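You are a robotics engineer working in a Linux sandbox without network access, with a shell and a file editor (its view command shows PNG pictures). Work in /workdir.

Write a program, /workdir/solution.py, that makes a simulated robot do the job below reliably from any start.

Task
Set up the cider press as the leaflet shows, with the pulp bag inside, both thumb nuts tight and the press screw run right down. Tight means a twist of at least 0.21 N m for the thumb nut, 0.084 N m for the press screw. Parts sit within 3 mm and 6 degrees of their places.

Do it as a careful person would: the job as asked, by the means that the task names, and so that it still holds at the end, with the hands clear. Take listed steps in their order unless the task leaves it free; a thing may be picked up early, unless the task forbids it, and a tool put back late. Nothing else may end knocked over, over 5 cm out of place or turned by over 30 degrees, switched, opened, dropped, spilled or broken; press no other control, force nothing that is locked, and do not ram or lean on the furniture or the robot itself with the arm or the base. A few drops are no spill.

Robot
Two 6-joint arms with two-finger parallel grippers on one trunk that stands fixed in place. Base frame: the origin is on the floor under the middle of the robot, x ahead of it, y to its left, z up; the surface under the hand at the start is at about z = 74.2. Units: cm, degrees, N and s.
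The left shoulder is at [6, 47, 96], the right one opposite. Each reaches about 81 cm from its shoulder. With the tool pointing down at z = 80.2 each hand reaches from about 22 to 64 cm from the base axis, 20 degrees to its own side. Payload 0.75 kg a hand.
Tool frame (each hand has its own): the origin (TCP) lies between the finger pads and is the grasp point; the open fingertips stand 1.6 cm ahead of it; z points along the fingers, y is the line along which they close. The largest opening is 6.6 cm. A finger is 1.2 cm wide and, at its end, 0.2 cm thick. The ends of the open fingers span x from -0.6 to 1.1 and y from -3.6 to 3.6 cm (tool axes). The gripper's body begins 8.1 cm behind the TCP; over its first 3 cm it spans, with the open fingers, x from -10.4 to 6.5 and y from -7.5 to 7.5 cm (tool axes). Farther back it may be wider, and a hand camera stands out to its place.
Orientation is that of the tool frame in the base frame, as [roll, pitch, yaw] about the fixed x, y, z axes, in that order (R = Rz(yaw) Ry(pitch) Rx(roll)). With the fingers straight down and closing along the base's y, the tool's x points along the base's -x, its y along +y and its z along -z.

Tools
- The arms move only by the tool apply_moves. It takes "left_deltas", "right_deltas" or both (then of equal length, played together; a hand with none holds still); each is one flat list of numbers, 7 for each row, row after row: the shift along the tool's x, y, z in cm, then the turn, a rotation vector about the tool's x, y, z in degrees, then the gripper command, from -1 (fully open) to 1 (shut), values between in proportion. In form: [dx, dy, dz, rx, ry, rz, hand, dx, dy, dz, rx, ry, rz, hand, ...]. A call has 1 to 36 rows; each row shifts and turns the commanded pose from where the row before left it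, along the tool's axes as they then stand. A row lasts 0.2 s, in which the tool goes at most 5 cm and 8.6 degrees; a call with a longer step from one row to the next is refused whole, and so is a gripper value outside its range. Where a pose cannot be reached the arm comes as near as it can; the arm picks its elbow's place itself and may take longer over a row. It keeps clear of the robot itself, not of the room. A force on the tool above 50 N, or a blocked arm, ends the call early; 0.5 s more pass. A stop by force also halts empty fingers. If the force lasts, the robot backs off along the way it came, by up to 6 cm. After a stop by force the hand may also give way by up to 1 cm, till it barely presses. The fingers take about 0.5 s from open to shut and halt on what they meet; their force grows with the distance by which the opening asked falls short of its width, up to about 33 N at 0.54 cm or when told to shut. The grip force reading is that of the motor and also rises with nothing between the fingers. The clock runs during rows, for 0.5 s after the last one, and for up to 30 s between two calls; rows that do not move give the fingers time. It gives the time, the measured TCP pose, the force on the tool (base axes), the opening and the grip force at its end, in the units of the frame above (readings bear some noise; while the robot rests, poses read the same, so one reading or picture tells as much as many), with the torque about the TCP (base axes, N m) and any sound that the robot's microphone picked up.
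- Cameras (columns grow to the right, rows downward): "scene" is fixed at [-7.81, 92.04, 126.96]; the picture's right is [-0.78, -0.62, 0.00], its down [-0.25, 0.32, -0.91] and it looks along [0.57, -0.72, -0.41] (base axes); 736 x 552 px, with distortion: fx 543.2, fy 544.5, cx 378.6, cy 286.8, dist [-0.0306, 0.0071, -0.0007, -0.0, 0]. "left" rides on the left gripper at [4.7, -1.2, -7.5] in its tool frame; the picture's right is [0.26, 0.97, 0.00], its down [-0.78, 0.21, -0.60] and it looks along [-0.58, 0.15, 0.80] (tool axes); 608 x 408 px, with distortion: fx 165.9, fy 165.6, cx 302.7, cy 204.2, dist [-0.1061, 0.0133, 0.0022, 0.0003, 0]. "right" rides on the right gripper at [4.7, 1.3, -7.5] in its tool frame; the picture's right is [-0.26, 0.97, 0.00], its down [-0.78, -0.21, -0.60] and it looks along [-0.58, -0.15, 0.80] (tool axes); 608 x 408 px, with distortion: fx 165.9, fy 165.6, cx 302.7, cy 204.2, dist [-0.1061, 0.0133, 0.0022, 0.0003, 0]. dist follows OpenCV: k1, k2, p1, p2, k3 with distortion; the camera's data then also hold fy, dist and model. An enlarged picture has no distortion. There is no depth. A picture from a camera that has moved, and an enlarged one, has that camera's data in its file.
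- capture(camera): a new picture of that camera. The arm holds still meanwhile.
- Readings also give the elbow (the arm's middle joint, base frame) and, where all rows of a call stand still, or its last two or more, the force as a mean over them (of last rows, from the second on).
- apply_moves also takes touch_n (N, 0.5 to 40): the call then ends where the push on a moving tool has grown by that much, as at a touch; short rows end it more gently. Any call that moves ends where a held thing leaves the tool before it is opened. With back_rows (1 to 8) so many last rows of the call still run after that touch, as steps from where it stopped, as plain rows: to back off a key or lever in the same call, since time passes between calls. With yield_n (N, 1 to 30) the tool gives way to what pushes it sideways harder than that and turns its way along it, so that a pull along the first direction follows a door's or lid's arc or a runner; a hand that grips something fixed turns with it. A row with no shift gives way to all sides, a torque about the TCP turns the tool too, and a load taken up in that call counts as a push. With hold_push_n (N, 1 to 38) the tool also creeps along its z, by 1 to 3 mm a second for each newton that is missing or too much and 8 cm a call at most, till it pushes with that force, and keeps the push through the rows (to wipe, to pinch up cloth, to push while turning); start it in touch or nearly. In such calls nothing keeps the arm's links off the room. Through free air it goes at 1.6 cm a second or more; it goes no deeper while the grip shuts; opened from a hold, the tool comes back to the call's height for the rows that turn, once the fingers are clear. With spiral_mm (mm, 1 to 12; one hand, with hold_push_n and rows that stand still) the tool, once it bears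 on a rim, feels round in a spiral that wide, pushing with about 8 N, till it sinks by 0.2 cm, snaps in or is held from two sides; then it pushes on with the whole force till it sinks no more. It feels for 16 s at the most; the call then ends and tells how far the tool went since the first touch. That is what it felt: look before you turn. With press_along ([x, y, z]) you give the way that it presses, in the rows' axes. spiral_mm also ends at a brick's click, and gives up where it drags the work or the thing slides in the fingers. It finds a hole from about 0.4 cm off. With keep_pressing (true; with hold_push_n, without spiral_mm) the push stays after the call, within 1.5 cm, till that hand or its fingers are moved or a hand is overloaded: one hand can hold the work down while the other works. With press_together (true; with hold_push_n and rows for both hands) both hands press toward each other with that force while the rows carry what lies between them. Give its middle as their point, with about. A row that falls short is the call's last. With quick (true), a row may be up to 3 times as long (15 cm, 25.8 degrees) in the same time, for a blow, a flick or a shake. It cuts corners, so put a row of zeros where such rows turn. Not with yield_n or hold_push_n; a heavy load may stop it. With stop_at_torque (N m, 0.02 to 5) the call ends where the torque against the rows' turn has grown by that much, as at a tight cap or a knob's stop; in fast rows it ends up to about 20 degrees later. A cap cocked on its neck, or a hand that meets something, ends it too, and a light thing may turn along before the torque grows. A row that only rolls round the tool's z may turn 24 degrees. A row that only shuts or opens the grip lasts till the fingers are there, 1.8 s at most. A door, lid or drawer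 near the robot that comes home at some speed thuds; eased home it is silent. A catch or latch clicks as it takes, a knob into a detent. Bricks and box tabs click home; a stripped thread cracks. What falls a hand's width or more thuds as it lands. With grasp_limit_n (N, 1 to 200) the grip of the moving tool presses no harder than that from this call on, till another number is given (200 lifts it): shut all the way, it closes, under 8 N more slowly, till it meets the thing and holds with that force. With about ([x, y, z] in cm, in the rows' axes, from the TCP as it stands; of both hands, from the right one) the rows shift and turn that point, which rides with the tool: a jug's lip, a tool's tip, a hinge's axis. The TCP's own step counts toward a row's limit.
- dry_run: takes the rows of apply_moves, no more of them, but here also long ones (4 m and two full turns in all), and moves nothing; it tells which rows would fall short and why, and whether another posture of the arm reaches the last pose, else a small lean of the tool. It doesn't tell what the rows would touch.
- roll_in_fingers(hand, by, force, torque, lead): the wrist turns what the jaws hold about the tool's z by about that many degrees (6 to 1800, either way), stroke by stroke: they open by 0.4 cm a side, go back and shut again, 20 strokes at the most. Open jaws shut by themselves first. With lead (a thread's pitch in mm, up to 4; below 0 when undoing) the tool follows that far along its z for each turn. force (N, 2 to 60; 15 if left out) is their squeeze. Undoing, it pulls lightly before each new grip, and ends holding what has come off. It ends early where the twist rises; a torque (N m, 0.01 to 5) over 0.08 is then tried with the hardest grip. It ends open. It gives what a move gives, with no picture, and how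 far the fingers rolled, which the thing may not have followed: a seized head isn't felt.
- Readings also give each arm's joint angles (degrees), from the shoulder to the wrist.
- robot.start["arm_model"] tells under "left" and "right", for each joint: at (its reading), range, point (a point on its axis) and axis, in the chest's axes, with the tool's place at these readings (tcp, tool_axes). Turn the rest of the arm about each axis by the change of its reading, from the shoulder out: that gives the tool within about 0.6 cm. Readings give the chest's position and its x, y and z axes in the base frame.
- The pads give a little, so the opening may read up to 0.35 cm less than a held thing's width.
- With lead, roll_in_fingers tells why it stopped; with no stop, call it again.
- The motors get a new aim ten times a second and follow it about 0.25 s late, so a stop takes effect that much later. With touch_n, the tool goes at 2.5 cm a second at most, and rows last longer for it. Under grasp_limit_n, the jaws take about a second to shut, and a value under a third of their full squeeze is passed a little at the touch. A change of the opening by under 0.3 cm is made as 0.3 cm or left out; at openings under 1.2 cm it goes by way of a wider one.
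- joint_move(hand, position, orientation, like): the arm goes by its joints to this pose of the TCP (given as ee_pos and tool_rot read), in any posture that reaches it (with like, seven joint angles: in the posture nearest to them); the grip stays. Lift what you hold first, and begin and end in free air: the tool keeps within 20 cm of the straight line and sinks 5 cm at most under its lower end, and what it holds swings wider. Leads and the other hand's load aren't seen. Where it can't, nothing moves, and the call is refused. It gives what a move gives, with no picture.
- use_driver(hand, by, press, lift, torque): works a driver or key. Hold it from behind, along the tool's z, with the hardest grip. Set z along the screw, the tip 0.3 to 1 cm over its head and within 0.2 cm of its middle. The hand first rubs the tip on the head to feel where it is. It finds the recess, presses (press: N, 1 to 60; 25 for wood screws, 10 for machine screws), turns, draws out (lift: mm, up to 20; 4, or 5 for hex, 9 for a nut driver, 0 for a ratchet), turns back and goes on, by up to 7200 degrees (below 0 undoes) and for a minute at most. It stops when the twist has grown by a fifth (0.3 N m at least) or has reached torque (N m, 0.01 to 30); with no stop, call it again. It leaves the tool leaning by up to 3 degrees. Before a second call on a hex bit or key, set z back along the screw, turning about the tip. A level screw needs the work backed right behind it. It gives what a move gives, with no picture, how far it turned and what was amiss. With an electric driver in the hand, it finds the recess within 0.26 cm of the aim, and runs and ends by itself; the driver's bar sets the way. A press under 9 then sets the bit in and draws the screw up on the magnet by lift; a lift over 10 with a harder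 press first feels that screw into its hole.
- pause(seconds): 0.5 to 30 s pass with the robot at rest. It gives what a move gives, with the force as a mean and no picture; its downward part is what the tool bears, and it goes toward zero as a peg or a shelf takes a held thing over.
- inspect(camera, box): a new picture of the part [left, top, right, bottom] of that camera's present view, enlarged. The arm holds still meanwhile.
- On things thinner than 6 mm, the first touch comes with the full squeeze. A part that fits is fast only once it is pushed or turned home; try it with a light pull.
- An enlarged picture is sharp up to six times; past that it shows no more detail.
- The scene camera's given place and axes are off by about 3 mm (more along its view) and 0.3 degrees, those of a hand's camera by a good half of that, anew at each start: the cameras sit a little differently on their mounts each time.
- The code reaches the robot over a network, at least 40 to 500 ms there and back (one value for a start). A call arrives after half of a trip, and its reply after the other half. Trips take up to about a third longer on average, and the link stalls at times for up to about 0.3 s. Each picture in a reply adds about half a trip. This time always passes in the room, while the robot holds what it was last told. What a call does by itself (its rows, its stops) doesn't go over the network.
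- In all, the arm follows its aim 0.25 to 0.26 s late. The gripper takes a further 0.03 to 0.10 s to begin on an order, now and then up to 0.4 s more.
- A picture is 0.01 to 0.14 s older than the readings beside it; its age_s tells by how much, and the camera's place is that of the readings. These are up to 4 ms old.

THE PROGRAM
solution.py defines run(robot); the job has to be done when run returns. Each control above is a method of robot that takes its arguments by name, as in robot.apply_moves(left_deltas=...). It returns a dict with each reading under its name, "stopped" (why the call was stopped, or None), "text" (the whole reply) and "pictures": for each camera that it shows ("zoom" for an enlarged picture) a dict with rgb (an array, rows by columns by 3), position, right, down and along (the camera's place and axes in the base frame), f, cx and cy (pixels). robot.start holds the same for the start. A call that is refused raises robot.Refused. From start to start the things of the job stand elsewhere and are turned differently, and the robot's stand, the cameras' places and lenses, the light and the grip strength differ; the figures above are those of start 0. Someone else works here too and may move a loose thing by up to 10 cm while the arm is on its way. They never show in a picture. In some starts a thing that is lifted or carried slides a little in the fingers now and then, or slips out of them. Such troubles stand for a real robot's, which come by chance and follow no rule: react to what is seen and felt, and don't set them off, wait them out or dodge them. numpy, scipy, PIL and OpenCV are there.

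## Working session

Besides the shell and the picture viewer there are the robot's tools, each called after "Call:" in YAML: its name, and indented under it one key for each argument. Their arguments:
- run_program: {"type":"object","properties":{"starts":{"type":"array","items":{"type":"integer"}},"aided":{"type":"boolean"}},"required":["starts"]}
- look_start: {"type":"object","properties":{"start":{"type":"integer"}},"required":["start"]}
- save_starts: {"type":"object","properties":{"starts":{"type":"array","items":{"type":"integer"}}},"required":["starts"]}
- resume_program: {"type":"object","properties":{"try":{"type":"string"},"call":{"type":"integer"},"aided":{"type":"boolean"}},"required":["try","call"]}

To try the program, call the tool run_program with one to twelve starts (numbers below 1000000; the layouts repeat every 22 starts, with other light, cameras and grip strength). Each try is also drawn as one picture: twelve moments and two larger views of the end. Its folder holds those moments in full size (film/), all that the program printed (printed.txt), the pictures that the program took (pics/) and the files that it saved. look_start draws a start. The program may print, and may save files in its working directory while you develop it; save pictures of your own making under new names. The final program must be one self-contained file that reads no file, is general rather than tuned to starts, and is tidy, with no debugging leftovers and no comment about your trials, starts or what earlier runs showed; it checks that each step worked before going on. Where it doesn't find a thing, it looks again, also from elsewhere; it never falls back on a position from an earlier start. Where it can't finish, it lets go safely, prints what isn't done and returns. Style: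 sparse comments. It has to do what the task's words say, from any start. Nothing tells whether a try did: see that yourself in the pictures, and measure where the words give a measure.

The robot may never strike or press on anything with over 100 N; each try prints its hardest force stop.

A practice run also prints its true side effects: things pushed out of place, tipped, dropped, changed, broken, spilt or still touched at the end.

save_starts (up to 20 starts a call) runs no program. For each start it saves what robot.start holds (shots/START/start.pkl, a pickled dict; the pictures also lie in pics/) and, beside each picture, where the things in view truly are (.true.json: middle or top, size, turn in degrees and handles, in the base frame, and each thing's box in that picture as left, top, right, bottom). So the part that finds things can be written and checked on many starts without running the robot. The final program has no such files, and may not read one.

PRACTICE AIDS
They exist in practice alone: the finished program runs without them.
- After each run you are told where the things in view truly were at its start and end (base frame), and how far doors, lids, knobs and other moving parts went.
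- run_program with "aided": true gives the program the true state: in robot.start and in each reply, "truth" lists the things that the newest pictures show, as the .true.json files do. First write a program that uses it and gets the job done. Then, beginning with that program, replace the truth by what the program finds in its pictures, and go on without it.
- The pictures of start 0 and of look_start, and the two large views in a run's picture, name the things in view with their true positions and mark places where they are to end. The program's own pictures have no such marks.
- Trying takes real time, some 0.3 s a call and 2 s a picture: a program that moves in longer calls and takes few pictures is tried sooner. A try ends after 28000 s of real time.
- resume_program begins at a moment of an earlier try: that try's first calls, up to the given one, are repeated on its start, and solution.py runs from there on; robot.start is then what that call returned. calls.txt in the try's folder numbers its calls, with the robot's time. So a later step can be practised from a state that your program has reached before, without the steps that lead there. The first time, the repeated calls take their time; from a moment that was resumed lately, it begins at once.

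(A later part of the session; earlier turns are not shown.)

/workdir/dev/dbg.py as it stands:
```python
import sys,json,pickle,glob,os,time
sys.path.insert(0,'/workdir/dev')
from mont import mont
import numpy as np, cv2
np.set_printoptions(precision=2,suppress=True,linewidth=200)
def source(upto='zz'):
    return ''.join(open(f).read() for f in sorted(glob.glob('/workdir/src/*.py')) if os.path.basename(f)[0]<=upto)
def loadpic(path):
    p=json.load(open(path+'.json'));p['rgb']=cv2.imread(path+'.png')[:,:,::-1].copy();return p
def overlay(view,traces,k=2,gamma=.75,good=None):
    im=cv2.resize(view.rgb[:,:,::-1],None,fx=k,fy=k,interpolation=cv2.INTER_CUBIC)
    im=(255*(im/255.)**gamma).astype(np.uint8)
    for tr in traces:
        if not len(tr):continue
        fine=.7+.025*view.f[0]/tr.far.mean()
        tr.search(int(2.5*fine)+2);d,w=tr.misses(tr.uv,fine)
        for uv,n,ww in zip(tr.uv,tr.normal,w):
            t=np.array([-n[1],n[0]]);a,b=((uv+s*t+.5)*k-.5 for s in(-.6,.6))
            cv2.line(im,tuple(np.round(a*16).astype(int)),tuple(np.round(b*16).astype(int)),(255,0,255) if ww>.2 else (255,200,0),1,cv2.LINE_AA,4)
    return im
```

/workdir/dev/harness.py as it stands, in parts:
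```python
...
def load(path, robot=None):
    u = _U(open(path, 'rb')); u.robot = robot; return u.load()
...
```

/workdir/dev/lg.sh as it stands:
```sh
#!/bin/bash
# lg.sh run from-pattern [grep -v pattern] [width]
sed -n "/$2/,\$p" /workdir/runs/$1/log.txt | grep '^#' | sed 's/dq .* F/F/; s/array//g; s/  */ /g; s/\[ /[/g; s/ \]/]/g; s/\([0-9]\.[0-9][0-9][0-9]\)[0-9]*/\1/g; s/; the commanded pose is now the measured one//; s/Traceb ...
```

```bash
cd /workdir; for r in 047_start132 047_start121 047_start126 047_start133 046_start111; do echo == $r; grep -n -B6 "nut slipped" runs/$r/log.txt | sed 's/dq .* F/F/; s/array//g; s/  */ /g; s/\[ /[/g; s/ \]/]/g; s/\([0-9]\.[0-9][0-9]\)[0-9]*/\1/g; s/Traceback.*//' | grep '#' | cut -c1-200; done; head -c 1500 runs/047_start132/replies.txt; cat dev/m_b.py
```

```text
== 047_start132
1372-#803 t1330 mv l 3 [34.02 38.09 76.41] err [0.09 0.01 0.02] F [-1. -0. 1.] 
1373-#803 t1330 close_in [-0.09 -0.01 -0.02] [0.12 -0.09 -0.01]
1374-#804 t1332 grip nut 2.71 2.80
1375-#805 t1334 mv l 6 [32.77 38.1 79.97] err [0.14 -0.03 0.13] F [3. -1. -2.] 
1376-#805 t1334 goal nut -2.74
1377-#806 t1338 ! apply_moves heard: thud | stopped in row 12 (left hand): the held thing left the tool; the commanded pose is now the measured one
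1378:#806 t1338 MISHAP Dropped('the nut slipped from the left hand') run_down:2516>start_nut:2484>lower:1868>hover:1859>travel:1344>_follow:2685>follow:889>call:844 
== 047_start121
129-#80 t183 close_in [0.05 -0.03 -0.12] [0.03 -0.02 0.17]
130-#81 t184 grip nut 2.73 2.88
131-#82 t186 mv l 6 [29.33 -0.16 79.18] err [0.01 0.19 -0.41] F [-0. -0. -2.] 
132-#83 t186 ob 57 l f866 nut 0.98 [0.02 -0.04 -0.01 0.68 -0.17 0.16] TE[-0.02 -0.01 0.02] tilt 1/1
133-#83 t186 goal nut -1.19
134-#84 t190 ! apply_moves stopped in row 6 (left hand): the held thing left the tool; the commanded pose is now the measured one
135:#84 t190 MISHAP Dropped('the nut slipped from the left hand') make_room:2300>shift_part:2074>set_down:1909>lower:1868>hover:1859>travel:1344>_follow:2685>follow:889>call:844 
== 047_start126
238-#132 t262 mv l 4 [40.38 36.94 76.28] err [-0.15 -0.02 -0.08] F [-0. -0. 1.] 
239-#132 t262 close_in [0.15 0.01 -0.52] [-0.12 -0.19 0.34]
240-#133 t264 mv l 3 [40.56 36.96 75.71] err [0.04 0. -0.05] F [-2. 1. 0.] 
241-#133 t264 close_in [-0.03 0. 0.05] [0.18 -0.18 -0.28]
242-#134 t265 grip nut 2.87 3.04
243-#135 t266 ! apply_moves stopped in row 6 (left hand): the held thing left the tool; the commanded pose is now the measured one
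244:#135 t266 MISHAP Dropped('the nut slipped from the left hand') make_room:2301>tow:2245>shift_part:2073>pick:1779>glide:942>_follow:2685>follow:889>call:844 
== 047_start133
147-#85 t175 close_in [-0.11 0.01 -0.02] [0.28 0.13 -0.08]
148-#86 t176 grip nut 2.6 2.75
149-#87 t178 mv l 6 [31.5 14.73 78.69] err [-0.21 -0.01 -0.13] F [-0. -0. -2.] 
150-#88 t178 ob 69 l f890 nut 0.98 [-0. 0.01 -0.02 0.5 -0.09 -0.] TE[-0.73 -0.02 0.03] tilt 1/1
151-#88 t178 goal nut -1.64
152-#89 t180 ! apply_moves stopped in row 6 (left hand): the held thing left the tool; the commanded pose is now the measured one
153:#89 t180 MISHAP Dropped('the nut slipped from the left hand') make_room:2300>shift_part:2074>set_down:1909>lower:1868>hover:1859>travel:1344>_follow:2685>follow:889>call:844 
== 046_start111
170-#105 t192 close_in [0.07 -0.06 0.02] [0.04 -0.01 -0.17]
171-#106 t193 grip nut 2.64 2.75
172-#107 t195 mv l 6 [32.17 1.68 78.36] err [-0.19 0.13 -0.51] F [0. 1. -2.] 
173-#108 t195 ob 67 l f892 nut 0.99 [-0. 0.05 -0.05 0.14 -0.07 0.21]
174-#108 t195 goal nut -1.31
175-#109 t204 ! apply_moves stopped in row 36 (left hand): the held thing left the tool; the commanded pose is now the measured one
176:#109 t204 MISHAP Dropped('the nut slipped from the left hand') make_room:2300>shift_part:2074>set_down:1909>lower:1868>hover:1859>travel:1344>_follow:2685>follow:889>call:844 
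1312-#722 t1237 close_in [0.04 0.1 -0.28] [0.29 -0.03 0.2]
1313-#723 t1238 mv l 2 [36.97 3.28 93.74] err [0.02 -0.06 -0.13] F [-2. 3. -1.] 
1314-#723 t1238 close_in [-0.02 0.06 0.13] [0.08 -0.04 -0.01]
1315-#724 t1240 mv l 5 [36.96 3.33 93.1] err [0.01 -0.01 0.53] F [-3. 4. 14.] 
1316-#724 t1240 lower nut 0 0.22 0.6 [-0.01 0.01 0. 0.06 0.07 -0.33] [-2.9 3.5 13.5]
1317-#725 t1242 ! apply_moves stopped in row 5 (left hand): the held thing left the tool; the commanded pose is now the measured one
1318:#725 t1242 MISHAP Dropped('the nut slipped from the left hand') run_down:2516>start_nut:2484>lower:1887>glide:942>_follow:2685>follow:889>call:844 
#1 apply_moves real 2 cpu 1 rss 107 {'right_deltas': 11}
time: 3.0
left_ee_pos: [30.54, 17.79, 106.78]
left_tool_rot: [179.3, -0.6, 179.8]
left_wrist_force: [1.0, -1.8, 0.9]
left_moment: [0.07, 0.08, 0.03]
left_opening: 6.6
left_grasp_force: 0.1
left_joint angles: [49.9, 4.9, 0.0, 82.5, 0.0, 93.5, 49.7]
left_elbow: [11.49, 40.5, 125.39]
right_ee_pos: [25.73, -35.15, 108.14]
right_tool_rot: [179.6, 0.2, 180.0]
right_wrist_force: [1.8, 0.4, 1.5]
right_moment: [0.01, -0.06, -0.02]
right_opening: 6.6
right_grasp_force: 0.1
right_joint angles: [30.8, -24.5, 0.0, 110.0, 0.2, 94.1, 30.8]
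right_elbow: [-0.01, -50.6, 125.8]
right joints allow a turn about the tool's z of: [140.0, -200.0]
chest position: [0.0, 0.0, 96.0]
chest axes: [[1.0, 0.0, 0.0], [0.0, 1.0, 0.0], [0.0, 0.0, 1.0]]
#2 apply_moves real 3 cpu 1 rss 107 {'left_deltas': 10}
time: 5.5
left_ee_pos: [36.05, 8.93, 105.52]
left_tool_rot: [179.6, 27.8, 167.7]
left_wrist_force: [0.3, -1.3, 1.0]
left_moment: [0.03, 0.05, -0.01]
left_opening: 6.6
left_grasp_force: 0.0
left_joint angles: [60.0, 11.6, 0.0, 80.3, -21.8, 70.2, 52.0]
left_elbow: [11.9, 36.69, 124.2]
right_ee_pos: [25.72, -35.18, 108.14]
right_tool_rot: [179.6, 0.2, 180.0]
right_wrist_force: [1.4, 1.0, 0.7]
right_moment: [-0.02, -0.07, -0.02]
right_opening: 6.6
right_grasp_force: 0.1
right_joint angles: [30.8, -24.5, 0.0, 110.0, 0.2, 94.2, 30.7]
right_elbow: [-0.01, -50.6, 125.8]
left joints allow a turn about the tool's z of: [220.0, -120.0]
chest position: [0.0, 0.0,N=int(os.getcwd().split('start')[-1].split('_')[0]) if 'start' in os.getcwd() else -1
TRIES=8
```

```bash
cd /workdir; grep -A22 "^#806 " runs/047_start132/replies.txt | head -30; ls runs/047_start132 | head -60; ls runs/047_start132/film
```

```text
#806 apply_moves real 1508 cpu 141 rss 283 {'left_deltas': 36}
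time: 1337.7
left_ee_pos: [34.25, 36.56, 100.32]
left_tool_rot: [-175.0, -0.3, 173.1]
left_wrist_force: [-2.2, 0.8, -1.4]
left_moment: [-0.03, -0.01, 0.05]
left_opening: 0.0
left_grasp_force: 25.2
left_joint angles: [16.9, -10.2, 0.0, 112.4, 5.2, 77.3, 8.9]
left_elbow: [6.49, 46.82, 126.62]
right_ee_pos: [25.36, -35.8, 108.55]
right_tool_rot: [179.4, -2.5, 178.5]
right_wrist_force: [-1.0, -0.3, -1.0]
right_moment: [0.03, -0.03, 0.02]
right_opening: 3.01
right_grasp_force: 0.0
right_joint angles: [28.5, -24.2, 0.0, 109.0, 1.8, 97.1, 30.1]
right_elbow: [-0.01, -50.3, 125.82]
left joints allow a turn about the tool's z of: [180.0, -160.0]
chest position: [0.0, 0.0, 96.0]
chest axes: [[1.0, 0.0, 0.0], [0.0, 1.0, 0.0], [0.0, 0.0, 1.0]]
heard: thud
stopped in row 12 (left hand): the held thing left the tool; the commanded pose is now the measured one
calls.txt
cp_0034_cal.pkl
cp_0072_kit.pkl
cp_0196_tow.pkl
cp_0234_s0.pkl
cp_0272_s1.pkl
cp_0316_s2.pkl
cp_0355_s3.pkl
cp_0395_s4.pkl
cp_0433_s5.pkl
cp_0488_s6.pkl
cp_0527_s7.pkl
cp_0550_s8.pkl
cp_0593_s9.pkl
cp_0625_hoop.pkl
cp_0654_bag.pkl
cp_0682_plate.pkl
cp_0705_beam.pkl
cp_0796_nut0.pkl
cp_1068_fail.pkl
film
film.png
fs_0606.pkl
fs_0640.pkl
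id_0816_nut.pkl
id_0841_nut.pkl
id_0852_nut.pkl
id_0883_nut.pkl
id_0893_nut.pkl
id_0915_nut.pkl
id_0925_nut.pkl
id_0952_nut.pkl
id_0964_nut.pkl
id_0989_nut.pkl
id_0999_nut.pkl
id_1025_nut.pkl
id_1035_nut.pkl
id_1068_nut.pkl
log.txt
mh_0447.pkl
mh_0806.pkl
mh_0841.pkl
mh_0883.pkl
mh_0915.pkl
mh_0952.pkl
mh_0989.pkl
mh_1025.pkl
mh_1068.pkl
moves.pkl
ob
pics
printed.txt
replies.txt
solution.py
sv_0051.pkl
sv_0834.pkl
sv_0870.pkl
sv_0911.pkl
sv_0943.pkl
sv_0981.pkl
00_0s.png
01_53s.png
02_109s.png
03_180s.png
04_294s.png
05_456s.png
06_699s.png
07_860s.png
08_1063s.png
09_1307s.png
10_1613s.png
11_1915s.png
```

View /workdir/runs/047_start132/film.png

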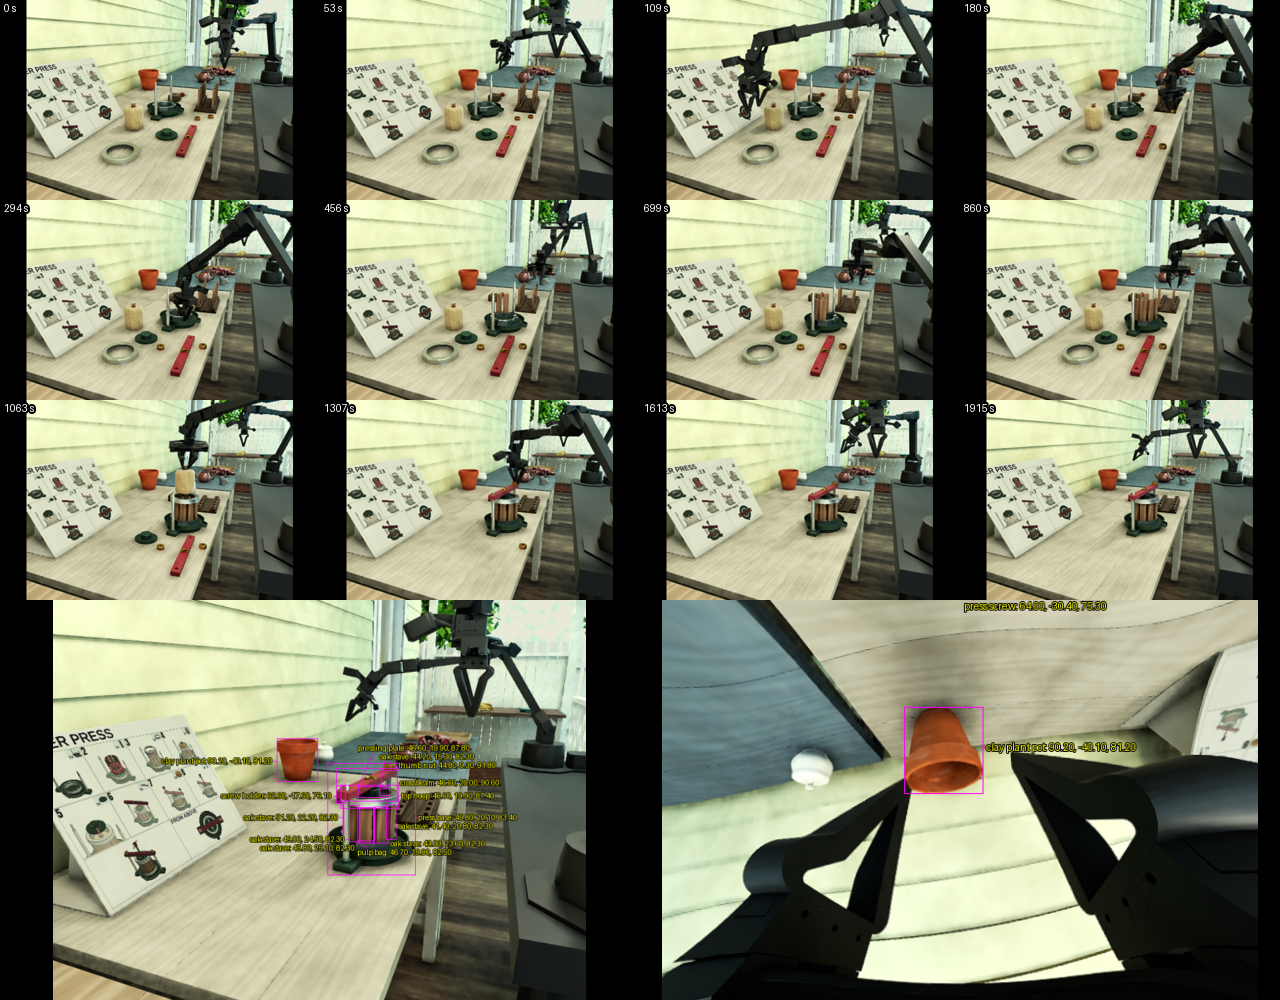

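```bash
cd /workdir; cat dev/build.py; ls dev tmp | head -150 | tr '\n' ' '; echo; cat dev/harness.py 2>/dev/null | head -220
```

```text
import sys, re; sys.path.insert(0,'/workdir/dev')
from dbg import source
s=source()
if len(sys.argv)>1: s+=open('/workdir/dev/harness.py').read()+'\n'+open(sys.argv[1]).read()
else:
    s=''.join(l for l in s.splitlines(True) if not re.match(r'\s*(if .*: )?log\(',l)).replace('for count in range','for _ in range')
    assert not re.search(r'(?<![.\w])log\(',s)
open('/workdir/solution.py','w').write(s); compile(s,'solution.py','exec')
dev: __pycache__ basefit.py build.py dbg.py dims.py ed.py fake.py harness.py holdeval.py holdset.py idv.py kin.py kit.sh lg.sh m_a.py m_b.py m_f.py m_r.py m_step.py m_survey.py m_x.py mkdrops.py mont.py off.py phys.py rec.py rec.sh reg.py regall.sh regset.txt resume.txt rp.py seat.py st.py sum.sh sv.py vis0.py  tmp: 005_start4.pkl 005_start4b.pkl 005_start5.pkl 005_start5b.pkl a.png a0.0 a0.1 a0.png a0.txt a1.0 a1.1 a1.out a1.txt b0.0 b0.1 b1.0 b1.1 b1.txt baseD.pkl c00.png c01.png c02.png c03.png c04.png c05.png c06.png c07.png c08.png c09.png c1.py c10.png c105.png c11.png c12.png c13.png c15.png c35.png c36.png c37.png c38.png c39.png c41.png c49.png c51.png c63.png c66.png c67.png c68.png c69.png c74.png c75.png c76.png c77.png c91.png c96.png case_47_stave.pkl case_49_hoop.pkl case_51_stave.pkl case_53_plate.pkl case_54_stave.pkl cp_0918_x.pkl d1.py d1.txt d2.py d2.txt d3.py drops e.py e1.py e2.py e28.py e29.py e3.py e30.py e31.py e32.py e33.py e4.py e5.py e6.py e7.py f1 f1.py f2.py f3.py f4.py f5.py f6.py fails0 g.py g1.py g2.py h1.py h2.py h3.py h4.py h5.py h6.py ho.py holdset.pkl k1.py k2.py k3.py kin_0.pkl kin_2.pkl kin_5.pkl kin_9.pkl l.txt l1.py lay.py 


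# ================================================================ DEV HARNESS
import sys, os, pickle, time, io
sys.path.insert(0, '/workdir/dev')
import dbg
cv2.setNumThreads(1)
np.set_printoptions(precision=2, suppress=True, linewidth=200)
class _P(pickle.Pickler):
    def persistent_id(s, o):
        if isinstance(o, type) and globals().get(o.__name__) is o and o.__module__ == View.__module__: return ('c', o.__name__)
        if isinstance(o, Rec) or getattr(o, 'is_robot', False) is True: return ('r', '')
class _U(pickle.Unpickler):
    robot = None
    def persistent_load(s, p): return globals()[p[1]] if p[0] == 'c' else s.robot
def dump(o, path):
    with open(path, 'wb') as f: _P(f).dump(o)
def load(path, robot=None):
    u = _U(open(path, 'rb')); u.robot = robot; return u.load()
_vi = View.__init__
def _vinit(s, picture): _vi(s, picture); s.pic = picture
def _vset(s, st): _vinit(s, st[0]); s.__dict__.update(st[1])
View.__init__ = _vinit; View.__setstate__ = _vset
View.__getstate__ = lambda s: (s.pic, {k: v for k, v in s.__dict__.items() if k not in ('pic', 'rgb', 'smooth', 'gx', 'gy', 'maps')})
class Rec:
    n = 0; t = 0; truth = None; stage = ''
    def __init__(s, robot): s.r = robot; s.start = robot.start; s.Refused = robot.Refused; s.log = open('replies.txt', 'w'); s.t0 = time.time()
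    def __getattr__(s, name):
        def f(**k):
            Rec.n += 1
            try: r = getattr(s.r, name)(**k)
            except s.Refused as e: print('REFUSED', Rec.n, name, e); raise
            Rec.t = r.get('time', Rec.t); Rec.truth = r.get('truth', Rec.truth); Rec.last = r
            notes = [l for l in r['text'].split('\n') if l and not l.startswith(('stops so far', 'time', 'left_', 'right_', 'chest', 'left joints', 'right joints', 'truth', 'picture', 'Picture'))] if name not in ('capture', 'inspect') else []
            if notes: log('  !', name, ' | '.join(notes)[:400])
            return r
        return f
_logf = None
def log(*a):
    global _logf
    if _logf is None: _logf = open('log.txt', 'w') if os.getcwd().startswith('/workdir/runs') else sys.stdout
    if a[0] == 'tight way': a = (*a, why2(sys._getframe(1).f_locals))
    if a[0] == 'MISHAP':
        import traceback
        a = ('MISHAP', repr(a[1]), '>'.join('%s:%d' % (x.name, x.lineno) for x in traceback.extract_tb(a[1].__traceback__)[1:]), why(a[1]))
        if SAVE: dump(sys._getframe(1).f_locals['self'], 'mh_%04d.pkl' % Rec.n)
    print('#%d t%.0f' % (Rec.n, Rec.t), *a, file=_logf, flush=True)
_obs = Belief.observe; _depth = [0]; SAVE = os.getcwd().startswith('/workdir/runs'); _k = [0]
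def _observe(s, arm, view, parts, *a, **k):
    if _depth[0] or not parts: return _obs(s, arm, view, parts, *a, **k)
    _k[0] += 1; tag = 'ob/%04d_%03d' % (Rec.n, _k[0])
    if SAVE: os.makedirs('ob', exist_ok=True); dump((s, arm, view, parts, a, k), tag + '.pkl')
    pre = {p: inv(arm.pose()) @ p.pose() for p in parts}; R = arm.pose()[:3, :3]
    _depth[0] += 1
    try: r = _obs(s, arm, view, parts, *a, **k)
    finally: _depth[0] -= 1
    def d(p):
        g = gap(pre[p], inv(arm.pose()) @ p.pose()); return np.r_[R @ g[:3], R @ g[3:]]
    log('  ob', _k[0], arm.side[0], 'f%d' % view.f[0], *['%s %.2f %s%s' % (p.name, r[p], d(p), terr(p)) for p in parts])
    if SAVE:
        im = dbg.overlay(view, s.trace(arm, view, parts).values(), 1.5)
        cv2.putText(im, ' '.join('%s %.2f' % (p.name, r[p]) for p in parts), (4, 18), 0, .6, (0, 0, 255), 2); cv2.imwrite(tag + '.jpg', im)
    return r
Belief.observe = _observe
_fol = Arm.follow; MOVES = []
def _follow(s, path, free=True, **o):
    q0, c0, w0 = s.q.copy(), s.command.copy(), s.way.copy()
    plan = DROPS.get(Rec.stage)
    if plan and s.load() and s.grip == 1 and free and norm(gap(s.pose(), s.pose(path[-1]))[:3]) > 2.9:
        plan[0] -= 1
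        if plan[0] <= 0:
            _fol(s, path[:max(1, int(len(path) * (1 + plan.pop(0))))]); part = s.load()[0]
            log('INJECT', part.name, part.body().mean(0) - s.belief.table * UP)
            s.fingers(min(s.held + 2, 6.6)); s.fingers(0); return 'still held'
    r = _fol(s, path, free, **o)
    e = gap(s.pose(path[-1]), s.pose())
    log('mv', s.side[0], len(path), s.pose()[:3, 3], 'err', e[:3], 'dq', path[-1] - q0, 'qerr', s.q - path[-1], 'F', s.force.round(0), r or '')
    if SAVE:
        with open('moves.pkl', 'ab') as f: pickle.dump(dict(side=s.side, q0=q0, c0=c0, w0=w0, path=np.array(path), q=s.q, way=s.way, play=s.play, free=free, F=s.force), f)
    return r
Arm.follow = _follow
def terr(p):
    P = np.concatenate([at(s.T, s.points) for s in p.solids]); c = p.point(*(P.min(0) + P.max(0)) / 2); ts = tru(p.name)
    if not ts: return ''
    t = min(ts, key=lambda t: norm(t[0] - c)); m = t[0]
    if p.name == 'base': m = m + 0.79 * p.belief.scale * bearing(t[1] + 90)
    return ' TE%s tilt %s/%.0f' % (c - m, t[2], angle(p.pose()[:3, 2], UP)) if norm(m - c) < 12 else ''
def tru(name):
    return [(np.array(t['centre']), t['yaw'], t['tilt']) for t in Rec.truth or [] if name in t['name']]
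NAMES = ['cal', 'kit', 'tow'] + ['s%d' % k for k in range(10)] + ['hoop', 'bag', 'plate', 'beam', 'nut0', 'nut1', 'screw', 'end']
SKIP, LAST, DROPS = (), 'end', {}
def _identify(s, arm, part, sights, middle, hints=(), _g=Bench.identify):
    if SAVE: dump((s, arm, part, sights, middle, hints, Rec.truth), 'id_%04d_%s.pkl' % (Rec.n, part.name))
    r = _g(s, arm, part, sights, middle, hints); log('found', part.name, part.known and terr(part)); return r
Bench.identify = _identify
def _survey(s, _g=Bench.survey):
    r = _g(s)
    if SAVE: dump((s, r, Rec.truth), 'sv_%04d.pkl' % Rec.n)
    return r
Bench.survey = _survey
def _trial(s, arm, part, T, sights, _t=Bench.trial):
    _depth[0] += 1
    try: r = _t(s, arm, part, T, sights)
    finally: _depth[0] -= 1
    log('     trial', terr(part)); return r
Bench.trial = _trial
Arm.ahead = 1.05; Job.heave = 0; Job.hooped = False; Job.basket = []
def _slide(s, arm, part, marks, _t=Hands.follow_slide):
    views = []; pic = arm.picture
    def picture(*a):
        views.append(pic(*a)); del arm.picture
        if SAVE: dump((s, arm, part, marks, views[0]), 'fs_%04d.pkl' % Rec.n)
        return views[0]
    _depth[0] += 1; arm.picture = picture
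    try: r = _t(s, arm, part, marks)
    finally: _depth[0] -= 1
    log('     follow_slide', r, terr(part))
    if SAVE: cv2.imwrite('ob/%04d_slide.jpg' % Rec.n, dbg.overlay(views[0], s.belief.trace(arm, views[0], [part, *marks]).values(), 1.5))
    return r
Hands.follow_slide = _slide
def run(robot):
    fresh = robot.start['time'] < 0.01; robot = Rec(robot); first = 0
    if fresh: J = Job(robot)
    else:
        f, *rest = next(l for l in open('/workdir/dev/resume.txt') if 'start%s/' % os.getcwd().split('start')[-1].split('_')[0] in l).split(); J = load(f, robot); J.__class__ = Job
        _, n, stage = os.path.basename(f)[:-4].split('_'); Rec.n = int(n)
        first = NAMES.index(rest[0]) if rest else NAMES.index(stage) + 1
        if 'PATCH' in globals(): PATCH(J)
    for name, step in list(zip(NAMES, J.steps()))[first:NAMES.index(LAST) + 1]:
        if name in SKIP: continue
        Rec.stage = name
        ok = J.persist(*step[1:], **({'tries': TRIES} if 'TRIES' in globals() else {}))
        log('STAGE', name, ok, 'cpu %.0f' % time.process_time()); dump(J, 'cp_%04d_%s.pkl' % (Rec.n, name if ok else 'fail'))
        if not ok:
            print('FAILED', name)
            if not DROPS or name in NAMES[:3] or not J.persist(J.free_hands, tries=1): break
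def why(e):
    tb = e.__traceback__
    while tb.tb_next: tb = tb.tb_next
    L = tb.tb_frame.f_locals
    return why2(L) if tb.tb_frame.f_code.co_name == 'travel' else ''
def why2(L):
    J, arm = L['self'], L['arm']
    def who(T):
        P = at(T, arm.shape()); c = min([(t.distance(P), getattr(t, 'name', 'arm')) for t in J.belief.parts + [J.other(arm)] if getattr(t, 'known', 1) and getattr(t, 'parent', 0) is not arm], key=lambda c: c[0])
        return '%s %s %.1f/%.1f room %.0f' % (T[:3, 3].round(0), c[1], c[0], J.clearance(arm, T), arm.spare(T))
    s = 'best %.1f\n start %s %s\n end %s %s' % (L['best'][0], who(L['ends'][0][0]), arm.q.round(0), who(L['T']), arm.joints_for(L['T']).round(0))
    if L['best'][1]: s += '\n mid ' + who(min(map(arm.pose, L['best'][1]), key=lambda T: J.clearance(arm, T))) + ' minroom %.0f' % min(map(arm.room, L['best'][1]))
    return s.replace('\n', ';')
```

```bash
cd /workdir; for r in 047_start121 047_start126; do echo == $r; bash dev/lg.sh $r 'STAGE bag' ' mv \|close_in' 190 | sed '/STAGE beam/q' | grep -v "ob .* beam" | head -70; done; grep -m1 -A3 "^truth" runs/047_start121/replies.txt | cut -c1-900
```

```text
== 047_start121
#658 t1364 STAGE bag True cpu 125
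#658 t1364 fetch plate left -0.435 False
#658 t1364 pick left plate [0. 0. 1.7] tilt 0.542 cant 0.0 cost 0.0 -0.435
#660 t1369 ob 332 l f431 plate 0.91 [0.11 0.05 0. 0.19 -0.33 -0.02] TE[-0.18 -0.15 0.1] tilt 0/1
#663 t1373 ob 333 l f383 plate 0.92 [0.01 0.01 0. 0.05 -0.06 -0.02] TE[-0.19 -0.15 0.1] tilt 0/1
#666 t1379 grip plate 4.32 4.376
#667 t1382 goal plate -0.745
#669 t1389 ob 334 l f364 plate 0.92 [-0.01 0.02 -0.03 -0.36 -0.79 -0.22] TE[-0.12 -0.07 0.1] tilt 1/2 base 0.63 [0.02 -0.02 0.05 -0.06 -0. 0.26] TE[-0.07 -0.05 0.07] tilt 0/0 hoop 0.97 [0.01
#672 t1394 ob 335 l f358 plate 0.91 [0. -0. 0.01 -0.04 -0.02 -1.01] TE[-0.07 -0.08 0.1] tilt 1/0 base 0.63 [-0.01 -0.01 0.01 0.01 -0.02 0.03] TE[-0.08 -0.06 0.08] tilt 0/0 hoop 0.98 [-0.01 -
#677 t1403 lower plate 0 1.087 1.840 [0.05 0.03 -0. 0.2 0. 0.02] [0.6 0.2 -1.4]
#678 t1405 seated plate 0.117 [-0.14 0.02 -0. 0.2 0. 0.12] [-0.5 -0.5 2.3]
#682 t1411 ob 336 l f307 plate 0.88 [0.15 -0.02 0.06 -1.15 -0.52 -0.08] TE[-0.02 -0.05 0.09] tilt 0/1 base 0.77 [-0.04 0.02 -0.01 0.04 0.05 -0.08] TE[-0.08 -0.07 0.08] tilt 0/0
#682 t1411 check_seat plate 1 0.881 0.891 [0.19 0.06 1.31]
#684 t1415 ob 337 l f395 plate 0.95 [-0.01 0.03 0.05 0.36 0.12 -0.92] TE[-0.04 -0.05 0.16] tilt 0/1 base 0.81 [0.03 0.03 -0.02 0.06 -0.04 -0.92] TE[-0.07 -0.07 0.07] tilt 0/0
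#691 t1427 centre [-0.19 -0.03 0.] [0. 0. 0.] [2.5 -2.7 -0.5] 5.72
#692 t1429 centre [0.16 -0.16 0.] [-0.29 -0.05 0.] [3.2 -2.1 0.9] 5.72
#696 t1437 ob 338 l f305 plate 0.74 [-0.27 0.09 -0.13 -2.32 -1.02 0.36] TE[0.06 -0.13 -0.1] tilt 0/3 base 0.79 [-0.08 0.03 -0.02 0.04 0.09 0.36] TE[-0.08 -0.07 0.06] tilt 0/0
#696 t1437 check_seat plate 1 0.735 0.892 [0.23 0.12 2.61]
#698 t1441 ob 339 l f398 plate 0.77 [-0.07 -0.02 0.11 0.35 0.36 -0.48] TE[-0.02 -0.14 -0.03] tilt 0/2 base 0.91 [0.01 -0.07 0.06 -0.04 -0.13 -0.47] TE[-0.13 -0.11 0.09] tilt 0/0
#704 t1452 centre [0.21 -0.13 0.] [0. 0. 0.] [-3.9 4.1 1.2] 5.72
#705 t1454 centre [-0.23 0.1 0.] [0.3 -0.18 0.] [-3.6 2.7 -0.4] 5.72
#709 t1462 ob 340 l f307 plate 0.82 [0.4 -0.19 0.12 -1.24 -0.84 0.37] TE[-0.06 -0.1 0.17] tilt 0/2 base 0.67 [-0.03 0.07 -0.01 0.06 0.05 0.37] TE[-0.13 -0.09 0.09] tilt 0/0
#709 t1462 check_seat plate 1 0.815 0.894 [0.49 0.13 1.58]
#711 t1467 ob 341 l f406 plate 0.77 [0.05 0.04 0.06 0.33 0.18 -0.03] TE[-0.02 -0.09 0.25] tilt 0/1 base 0.78 [0.1 0.03 -0.05 0.06 -0.01 -0.03] TE[-0.05 -0.09 0.06] tilt 0/0
#716 t1477 centre [-0.31 0. 0.] [0. 0. 0.] [3.8 -3.2 -0.7] 5.72
#717 t1479 centre [0.02 -0.1 0.] [-0.41 0. 0.] [2.9 -3.3 -0.7] 5.72
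#721 t1487 ob 342 l f305 plate 0.71 [-0.18 0.07 -0.13 -2.18 -0.95 0.27] TE[0.07 -0.07 -0.11] tilt 0/2 base 0.78 [-0.07 0.02 -0.01 0.03 0.07 0.27] TE[-0.07 -0.1 0.06] tilt 0/0
#721 t1487 check_seat plate 1 0.712 0.888 [0.14 0.12 2.43]
#723 t1490 ob 343 l f318 hoop 0.99 [0.09 -0.08 -0.06 -0.18 -0.58 0.07] TE[-0. -0.17 -0.11] tilt 0/1 base 0.83 [0. 0.01 0. 0.01 0.01 0.07] TE[-0.06 -0.1 0.07] tilt 0/0
#723 t1490 check_seat hoop 1 0.986 0.858 [0.03 0.06 0.62]
#723 t1490 STAGE plate True cpu 131
#723 t1490 fetch beam left -1.957 False
#723 t1490 pick left beam [0. 0. 0.85] tilt 0.155 cant 0.0 cost 0.0 -1.957
#731 t1506 grip beam 2.89 2.904
#732 t1508 goal beam -1.289
#742 t1531 lower beam 0 1.654 2.705 [0.1 -0.01 0. 0.06 0.01 0.09] [0.3 -1.3 -0.4]
#745 t1536 seated beam 0.046 [0.04 0.04 0. 0.5 0.29 0.14] [-1. 0.9 13.8]
#748 t1540 check_seat beam 0 0.961 0.724 [0.05 0.02 0.25]
#748 t1540 STAGE beam True cpu 133
== 047_start126
#744 t1378 STAGE bag True cpu 153
#744 t1378 fetch plate left -0.292 False
#744 t1378 pick left plate [0. 0. 1.7] tilt 0.660 cant 0.0 cost 0.0 -0.292
#746 t1382 ob 318 l f399 plate 0.88 [0.07 0.01 0.02 0.14 -0.19 -0.02] TE[-0.1 -0.25 0.24] tilt 0/1
#749 t1385 ob 319 l f351 plate 0.93 [0.02 -0.01 0. 0.04 -0.06 -0.02] TE[-0.09 -0.26 0.24] tilt 0/1
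#752 t1390 grip plate 4.65 4.600
#753 t1392 goal plate -0.691
#755 t1398 ob 320 l f344 plate 0.88 [0.03 0.02 -0.01 0.18 -0.24 -0.25] TE[-0.01 -0.29 0.23] tilt 1/1 base 0.00 [0.02 -0.01 -0.02 0.01 0.01 0.01] TE[0. -0.3 0.12] tilt 0/0 hoop 0.90 [0.03 -0.
#758 t1401 ob 321 l f343 plate 0.91 [-0.01 -0. 0.01 0. 0.09 -0.43] TE[-0.06 -0.38 0.24] tilt 1/0 base 0.00 [0. -0.02 0. -0.01 -0.01 0.02] TE[0. -0.31 0.12] tilt 0/0 hoop 0.91 [0. -0.01 -0. -
#761 t1407 lower plate 0 0.979 1.934 [-0.03 0.14 -0. 0.17 0.29 -0.08] [-0.2 -1. -2.4]
#762 t1408 seated plate 0.168 [-0.08 0.12 -0. 0.22 0.38 -0.12] [-0.8 -0.4 0.5]
#766 t1414 ob 322 l f277 plate 0.79 [0.13 -0.17 0.09 -0.64 -1.1 0.02] TE[0.02 -0.37 0.21] tilt 0/1 base 0.83 [-0.05 0.04 -0.01 0.02 0.08 0.02] TE[0. -0.3 0.12] tilt 0/0
#766 t1414 check_seat plate 1 0.794 0.934 [0.26 0.1 1.35]
#768 t1418 ob 323 l f362 plate 0.86 [-0.05 0.05 0.01 0.89 0.35 0.28] TE[0. -0.37 0.22] tilt 0/1 base 0.74 [-0.03 0.05 0.02 0.1 0.09 0.27] TE[0.02 -0.31 0.15] tilt 0/0
#774 t1428 centre [0. 0.23 0.] [0. 0. 0.] [3.5 -2.8 -0.1] 5.88
#775 t1430 centre [0.13 -0.04 0.] [0.01 0.33 0.] [3.8 -3. -1.9] 5.88
#779 t1437 ob 324 l f275 plate 0.86 [-0.16 0.24 0.14 -0.32 -0.94 -0.09] TE[0.05 -0.36 0.28] tilt 0/1 base 0.89 [-0.06 0.02 -0. 0. 0.03 -0.09] TE[-0. -0.3 0.15] tilt 0/0
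#779 t1437 check_seat plate 1 0.858 0.900 [0.25 0.14 1.02]
#781 t1441 ob 325 l f370 plate 0.75 [-0.08 0.08 -0.09 0.48 0.05 -0.81] TE[-0. -0.31 0.21] tilt 0/1 base 0.83 [-0.11 0.1 -0.04 0.01 0.02 -0.81] TE[-0.08 -0.22 0.13] tilt 0/0
#786 t1449 centre [-0.02 -0.09 0.] [0. 0. 0.] [-3.2 2.2 0.4] 5.88
#787 t1451 centre [-0.08 0. 0.] [-0.04 -0.19 0.] [-2.8 2.6 1.3] 5.88
#791 t1458 ob 326 l f275 plate 0.78 [0.18 -0.28 0.1 -0.61 -0.93 0.33] TE[-0.06 -0.34 0.2] tilt 0/1 base 0.85 [0.03 -0.05 0.01 -0.05 -0.01 0.33] TE[-0.07 -0.24 0.13] tilt 0/0
#791 t1458 check_seat plate 1 0.778 0.932 [0.28 0.09 1.08]
#793 t1462 ob 327 l f366 plate 0.84 [-0.04 0.03 -0.02 0.72 0.08 -0.12] TE[-0.08 -0.33 0.18] tilt 0/1 base 0.71 [-0.06 0.01 -0.02 -0.04 0.03 -0.12] TE[-0.1 -0.22 0.11] tilt 0/0
#799 t1471 centre [-0.09 0.12 0.] [0. 0. 0.] [3.3 -2.3 -1.] 5.88
#800 t1473 centre [0.16 -0.03 0.] [-0.15 0.2 0.] [4.1 -2.9 -0.9] 5.88
#804 t1480 ob 328 l f277 plate 0.84 [-0.14 0.15 0.13 -0.66 -1.04 0.22] TE[-0. -0.3 0.21] tilt 0/1 base 0.87 [0.03 -0.06 0.02 -0.06 -0.04 0.22] TE[-0.1 -0.23 0.12] tilt 0/0
#804 t1480 check_seat plate 1 0.845 0.890 [0.25 0.1 1.17]
#806 t1484 ob 329 l f369 plate 0.84 [-0.02 0.02 0.02 0.73 0.28 0.1] TE[-0.01 -0.3 0.23] tilt 0/1 base 0.78 [-0.02 0. -0.02 0. 0.03 0.1] TE[-0.1 -0.24 0.11] tilt 0/0
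#811 t1492 centre [-0.12 -0.09 0.] [0. 0. 0.] [-3.1 2.7 0.5] 5.88
#815 t1500 ob 330 l f279 plate 0.84 [0.28 -0.15 0.11 -0.55 -1. 0.12] TE[0.01 -0.35 0.19] tilt 0/1 base 0.84 [0.05 -0.02 0.02 -0.01 -0.04 0.12] TE[-0.09 -0.25 0.12] tilt 0/0
#815 t1500 check_seat plate 1 0.838 0.932 [0.28 0.1 1.11]
#817 t1504 ob 331 l f360 plate 0.81 [-0.04 -0.01 0.07 0.6 0.3 0.03] TE[-0.01 -0.38 0.28] tilt 0/1 base 0.85 [-0.01 -0.04 -0.04 0.04 0.04 0.02] TE[-0.07 -0.3 0.1] tilt 0/0
#822 t1513 centre [-0.04 0.03 0.] [0. 0. 0.] [3.9 -2.5 -0.9] 5.88
#823 t1514 centre [0.07 -0.04 0.] [-0.12 0.1 0.] [4.3 -2.1 0.1] 5.88
#827 t1522 ob 332 l f276 plate 0.81 [-0.13 0.16 0.15 -0.79 -1. 0.08] TE[-0.05 -0.31 0.22] tilt 0/1 base 0.86 [0.01 0.02 0.03 0.01 -0.02 0.08] TE[-0.07 -0.29 0.11] tilt 0/0
#827 t1522 check_seat plate 1 0.810 0.902 [0.2 0.13 1.27]
#829 t1525 ob 333 l f285 hoop 0.96 [0.04 -0.18 0. -0.67 0.79 0.01] TE[-0.03 -0.43 -0.] tilt 0/1 base 0.87 [-0.01 -0.02 0.02 -0.02 -0.01 0.01] TE[-0.08 -0.29 0.12] tilt 0/0
#829 t1525 check_seat hoop 1 0.957 0.732 [0.12 0.01 1.03]
#829 t1525 STAGE plate True cpu 161
#829 t1525 fetch beam left -2.034 False
#829 t1525 pick left beam [0. 0. 1.09] tilt 15.013 cant 0.0 cost 0.6 -2.034
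#839 t1540 grip beam 3.04 3.052
#840 t1542 goal beam -1.748
#842 t1549 MISHAP Trouble('the base is not where it was') mount:2402>lower:1869>look:1856>check_hold:1833 
#851 t1567 trial base [44.38 23.99 77.04] [-0. 0. 1.] [[0.81, 0.92, 0.85, 0.9, 0.84], [0.67, 0.52, 0.49, 0.47, 0.67]]
#851 t1567 trial TE[-0.09 -0.24 0.11] tilt 0/0
#851 t1567 score 2.426 False
#851 t1567 trial base [43.09 19.94 77.3] [-0. -0.01 1.] [[0.38, 0.16, 0.1, 0.44, 0.44], [0.38, 0.07, 0.24, 0.18, 0.37]]
#851 t1567 trial TE[-1.4 -4.36 0.37] tilt 0/1
#851 t1567 score 1.043 False
#851 t1567 trial base [44.76 11.33 77.08] [0. 0. 1.] [[0.09, 0.06, 0.29, 0.13, 0.09], [0.13, 0.08, 0.06, 0.16, 0.13]]
#851 t1567 trial 
#851 t1567 score 0.648 False
#851 t1567 trial base [39.09 17.32 77.08] [0. 0. 1.] [[0.13, 0.24, 0.1, 0.08, 0.13], [0.13, 0.29, 0.15, 0.12, 0.13]]
#851 t1567 trial TE[-5.39 -6.91 0.15] tilt 0/0
#851 t1567 score 0.655 False
#851 t1567 trial base [36.44 14.99 77.08] [0. 0. 1.] [[0.15, 0.22, 0.25, 0.22, 0.15], [0.14, 0.31, 0.1, 0.17, 0.14]]
#851 t1567 trial 
#851 t1567 score 0.808 False
#851 t1567 search base 2.426 [44.38 23.99 77.04] [-0. 0. 1.]
#851 t1567 found base TE[-0.09 -0.24 0.11] tilt 0/0
#853 t1576 ob 337 l f277 base 0.97 [-0.03 -0.01 0.01 -0.09 -0.04 0.5] TE[-0.13 -0.23 0.14] tilt 0/0
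#853 t1576 confirm base [44.36 23.98 73.66] 0.966 0.673
#854 t1576 goal beam -3.273
#863 t1590 lower beam 0 0.107 0 [-0.19 -0.02 0. 0.01 0.45 -0.22] [-1.9 1. 8.7]
#863 t1590 seated beam 0.107 [-0.19 -0.02 0. 0.01 0.45 -0.22] [-1.9 1. 8.7]
#868 t1598 ob 342 l f269 base 0.88 [0.04 0.02 0.04 0.01 0.03 -0.41] TE[-0.09 -0.2 0.17] tilt 0/0
#868 t1598 fetch beam left -1.275 False
#868 t1598 pick left beam [0. 0. 0.85] tilt 0.081 cant 0.0 cost 0.0 -1.275
```

```bash
cd /workdir; for d in runs/04[67]_*; do echo "$(basename $d) $(for p in hoop bag plate beam; do echo -n "$p $(grep "check_seat $p" $d/log.txt | sed 's/.*\[ *//' | awk '{printf "%.2f ", $1}')| "; done)"; done; cat dev/off.py; sed -n '/^class Part/,$p' src/e_belief.py
```

```text
046_start102 hoop 0.17 0.17 0.19 0.24 0.17 | bag 0.11 | plate 0.07 | beam 0.07 | 
046_start106 hoop 0.19 0.32 0.15 0.13 0.07 | bag 0.05 | plate 0.17 0.20 0.42 0.30 0.17 | beam 0.06 | 
046_start110 hoop 0.20 0.08 0.08 0.07 | bag 0.06 | plate 0.07 | beam 0.06 | 
046_start111 hoop 0.10 0.10 0.08 | bag 0.04 | plate 0.11 | beam 0.10 | 
046_start112 hoop 0.49 0.33 0.20 0.16 0.15 0.16 | bag 0.11 | plate 0.06 | beam 0.10 | 
046_start114 hoop 0.31 0.15 0.15 0.16 | bag 0.09 | plate 0.23 0.11 | beam 0.08 | 
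046_start115 hoop 0.29 0.23 0.06 0.08 0.07 | bag 0.16 | plate 0.12 | beam 0.06 | 
046_start116 hoop 0.06 0.05 0.04 | bag 0.13 | plate 0.13 | beam 0.05 | 
046_start118 hoop 0.45 0.22 0.12 0.13 0.11 | bag 0.13 | plate 0.04 | beam 0.09 | 
046_start119 hoop 0.30 0.26 0.35 0.11 0.11 0.11 | bag 0.15 | plate 0.10 | beam 0.08 | 
046_start120 hoop 0.36 0.09 0.11 0.10 | bag 0.08 | plate 0.12 | beam 0.05 | 
046_start127 hoop 0.26 0.31 0.06 0.05 0.06 | bag 0.10 | plate 0.09 | beam 0.07 | 
047_start121 hoop 0.11 0.11 0.03 | bag 0.09 | plate 0.19 0.23 0.49 0.14 | beam 0.05 | 
047_start122 hoop 0.42 0.26 0.14 0.14 0.13 | bag 0.08 | plate 0.16 | beam 0.06 | 
047_start123 hoop 0.64 0.49 0.10 0.15 0.12 | bag 0.16 | plate 0.22 0.25 0.33 0.24 0.16 | beam 0.04 | 
047_start124 hoop 0.42 0.33 0.24 0.07 0.08 0.08 | bag 0.04 | plate 0.10 | beam 0.08 | 
047_start125 hoop 0.50 0.27 0.11 0.13 0.12 | bag 0.11 | plate 0.14 | beam 0.17 | 
047_start126 hoop 0.44 0.41 0.45 0.29 0.26 0.25 0.29 0.16 0.18 0.15 0.12 | bag 0.07 | plate 0.26 0.25 0.28 0.25 0.28 0.20 | beam 0.01 | 
047_start128 hoop 0.11 0.10 0.09 | bag 0.19 | plate 0.10 | beam 0.11 | 
047_start129 hoop 0.08 0.43 0.21 0.31 0.00 0.06 0.06 | bag 0.00 0.23 | plate 0.03 | beam 0.08 | 
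047_start132 hoop 0.48 0.07 0.06 0.03 | bag 0.05 | plate 0.08 | beam 0.02 | 
047_start133 hoop 0.54 0.47 0.03 0.05 0.06 | bag 0.10 | plate 0.08 | beam 0.08 | 
047_start134 hoop 0.36 0.12 0.12 0.08 | bag 0.20 | plate 0.07 | beam 0.08 | 
047_start135 hoop 0.30 0.17 0.15 0.15 0.16 | bag 0.05 | plate 0.22 0.23 0.36 0.15 | beam 0.09 | 
import sys; sys.path.insert(0,'/workdir/dev')
from dbg import *
exec(source()+open('/workdir/dev/harness.py').read())
class Part:
    """A thing whose pose is held against its parent: a hand, another part or, for None, the table."""

    def __init__(self, belief, name, solids, level=0.0, period=0, two_ended=False, heavy=False):
        self.belief, self.name, self.solids = belief, name, solids
        self.level, self.period, self.two_ended, self.heavy = level, period, two_ended, heavy
        self.points = cloud(solids)
        self.slot = belief.grow(np.zeros(6))
        self.parent, self.start, self.known = None, np.eye(4), False
        belief.parts.append(self)

    def put(self, parent, T, sigma):
        self.parent, self.start, self.known = parent, T, True
        self.belief.fade(self.slot, 0, np.zeros(6))
        self.doubt(sigma)

    def doubt(self, sigma):
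        """Widens the pose's spread; in a hand, the part turns about the fingers."""
        A = twists(np.eye(3), -self.start[:3, 3] * (self.parent in self.belief.arms))
        self.belief.P[self.slot, self.slot] += A @ np.diag(np.square(sigma)) @ A.T

    def rests(self):
        return [self.sized(rest) for rest in RESTS.get(self.name, [np.eye(4)])]

    def resting(self, T):
        return any(np.allclose(T[2], rest[2], atol=0.01) for rest in self.rests())

    def likes(self, step=0):
        """Turns that leave the part looking the same, or turns about its axis by this step."""
        ends = [np.eye(4)] + [self.sized(lying(180, height=self.level))] * self.two_ended
        return [end @ frame(rz(a)) for end in ends for a in range(0, 360, step or self.period or 20)]

    def relabel(self, like):
        self.start = self.local() @ like
        self.belief.x[self.slot] = 0

    def local(self):
        return nudge(self.start, self.belief.x[self.slot])

    def ground(self):
        return shift(z=self.belief.table) if self.parent is None else self.parent.pose()

    def pose(self):
        return self.ground() @ self.local()

    def twist(self):
        if self.parent is None:
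            J = np.zeros((6, len(self.belief.x)))
            J[2, 0] = 1
        else:
            J = self.parent.twist()
        J[:, self.slot] = twists(self.ground()[:3, :3], self.pose()[:3, 3])
        return J

    def sized(self, T):
        return frame(T[:3, :3], T[:3, 3] * self.belief.scale)

    def point(self, x=0.0, y=0.0, z=0.0):
        return at(self.pose(), np.array([x, y, z]) * self.belief.scale)

    def body(self, T=None):
        return at(self.pose() if T is None else T, self.points * self.belief.scale)

    def distance(self, P, T=None):
        local = at(inv(self.pose() if T is None else T), P) / self.belief.scale
        box = np.maximum(local - self.points.max(0), self.points.min(0) - local).max(1)
        near = local[box < 5]
        return self.belief.scale * (min(solid.distance(near).min() for solid in self.solids) if len(near) else box.min())
```

```bash
cd /workdir; sed -n '/def hoop_solids/,/def beam_solids/p' src/d_parts.py; head -20 src/d_parts.py; python3 -c "
import json;d=json.load(open([__import__('glob').glob('shots/*/pics/*.true.json')][0][0]));print(str(d)[:900])"
```

```text
def hoop_solids():
    flange = HOOP_HEIGHT - 0.23
    eye = [Rod(4.85, -9, 9, STEEL, traced=False), Rod(4.85, flange - 0.001, HOOP_HEIGHT + 0.001, STEEL)]
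    return [Rod(6.45, flange, HOOP_HEIGHT, STEEL, holes=eye),
            Rod(6.45, 0, flange, STEEL, holes=[Rod(6.2, -1, 9, HOLE, traced=False)])]


def bag_solids():
    return [Rod(4.24, 0.4, 8.65, CLOTH), Rod(3.97, 8.65, 9.6, CLOTH), Rod(0.92, 10.25, 10.72, RED),
            Rod(0.78, 9.6, 11.6, CLOTH, traced=False), Rod(1.1, 11.6, 11.87, CLOTH)]


def plate_solids():
    return [Rod(4.63, 0, 0.77, DARK, creases=True), Rod(2.2, 0.77, 2.6, DARK, creases=True),
            Rod(2.03, 2.6, PLATE_HEIGHT, DARK, creases=True)]


def beam_solids():


# ---------------------------------------------------------------- the kit, for a beam 26 cm long

POST, POST_TOP, STUD_TOP, RING, RING_TOP, POCKET_FLOOR = 11.11, 16.0, 18.72, 5.327, 4.76, 2.62
STAVE_LENGTH, HOOP_HEIGHT, PLATE_HEIGHT, BEAM_HEIGHT, NUT_HEIGHT, SCREW_LENGTH = 11.55, 1.86, 2.77, 1.5, 1.35, 9.6
POCKETS = [frame(rz(108 + 36 * k), RING * bearing(18 + 36 * k)) for k in range(10)]
SLOTS = [shift(5.4 * (k // 2 - 2), 3.84 * (-1) ** k, 1.0) for k in range(10)]


def base_solids():
    def wall(z0, z1, material, mouths=(), **kw):
        inner = Prism(circle(4.704, 10)[:, :2], z0 - 1, z1 + 1, DARK, traced=False)
        return Prism(circle(6.515, 10)[:, :2], z0, z1, material, holes=[inner, *mouths], **kw)

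    throat = RING_TOP - 0.22
    funnel = [(a * (1.293 + e), b * (0.517 + e), throat + e) for a in (-1, 1) for b in (-1, 1) for e in (-0.01, 0.24)]
    top = wall(throat, RING_TOP, SHINY, [Hull(funnel, SHINY, T=T, traced=False) for T in POCKETS])
    top.lines = top.lines[:10] + Prism(circle(4.704, 10)[:, :2], 0, RING_TOP, DARK).lines[:10]
    top.lines += [at(T, line) for T in POCKETS for line in block(1.293, 0.517, 0, throat, HOLE).lines[:4]]
{'time_s': 0.0, 'things': [{'name': 'press base', 'centre': [54.2, -3.7, 84.6], 'size': [26.9, 20.7, 19.3], 'yaw': -90.0, 'tilt': 0, 'foot_top_z': [74.9, 94.2], 'box': [335, 243, 395, 325]}, {'name': 'oak stave', 'centre': [30.3, -25.0, 81.9], 'size': [2.6, 1.0, 12.0], 'yaw': -91.0, 'tilt': 0, 'foot_top_z': [75.9, 87.9], 'box': [453, 262, 459, 293]}, {'name': 'oak stave', 'centre': [30.2, -30.6, 81.9], 'size': [2.6, 1.0, 12.0], 'yaw': -91.0, 'tilt': 0, 'foot_top_z': [75.9, 87.9], 'box': [459, 257, 466, 287]}, {'name': 'oak stave', 'centre': [30.0, -36.1, 81.9], 'size': [2.6, 1.0, 12.0], 'yaw': -91.0, 'tilt': 0, 'foot_top_z': [75.9, 87.9], 'box': [466, 252, 473, 282]}, {'name': 'oak stave', 'centre': [29.9, -41.7, 81.9], 'size': [2.6, 1.0, 12.0], 'yaw': -91.0, 'tilt': 0, 'foot_top_z': [75.9, 87.9], 'box': [472, 247, 479, 276]}, {'name': 'oak stave', 'centre': [29.7, -47.3, 81.9], 'size': 
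```

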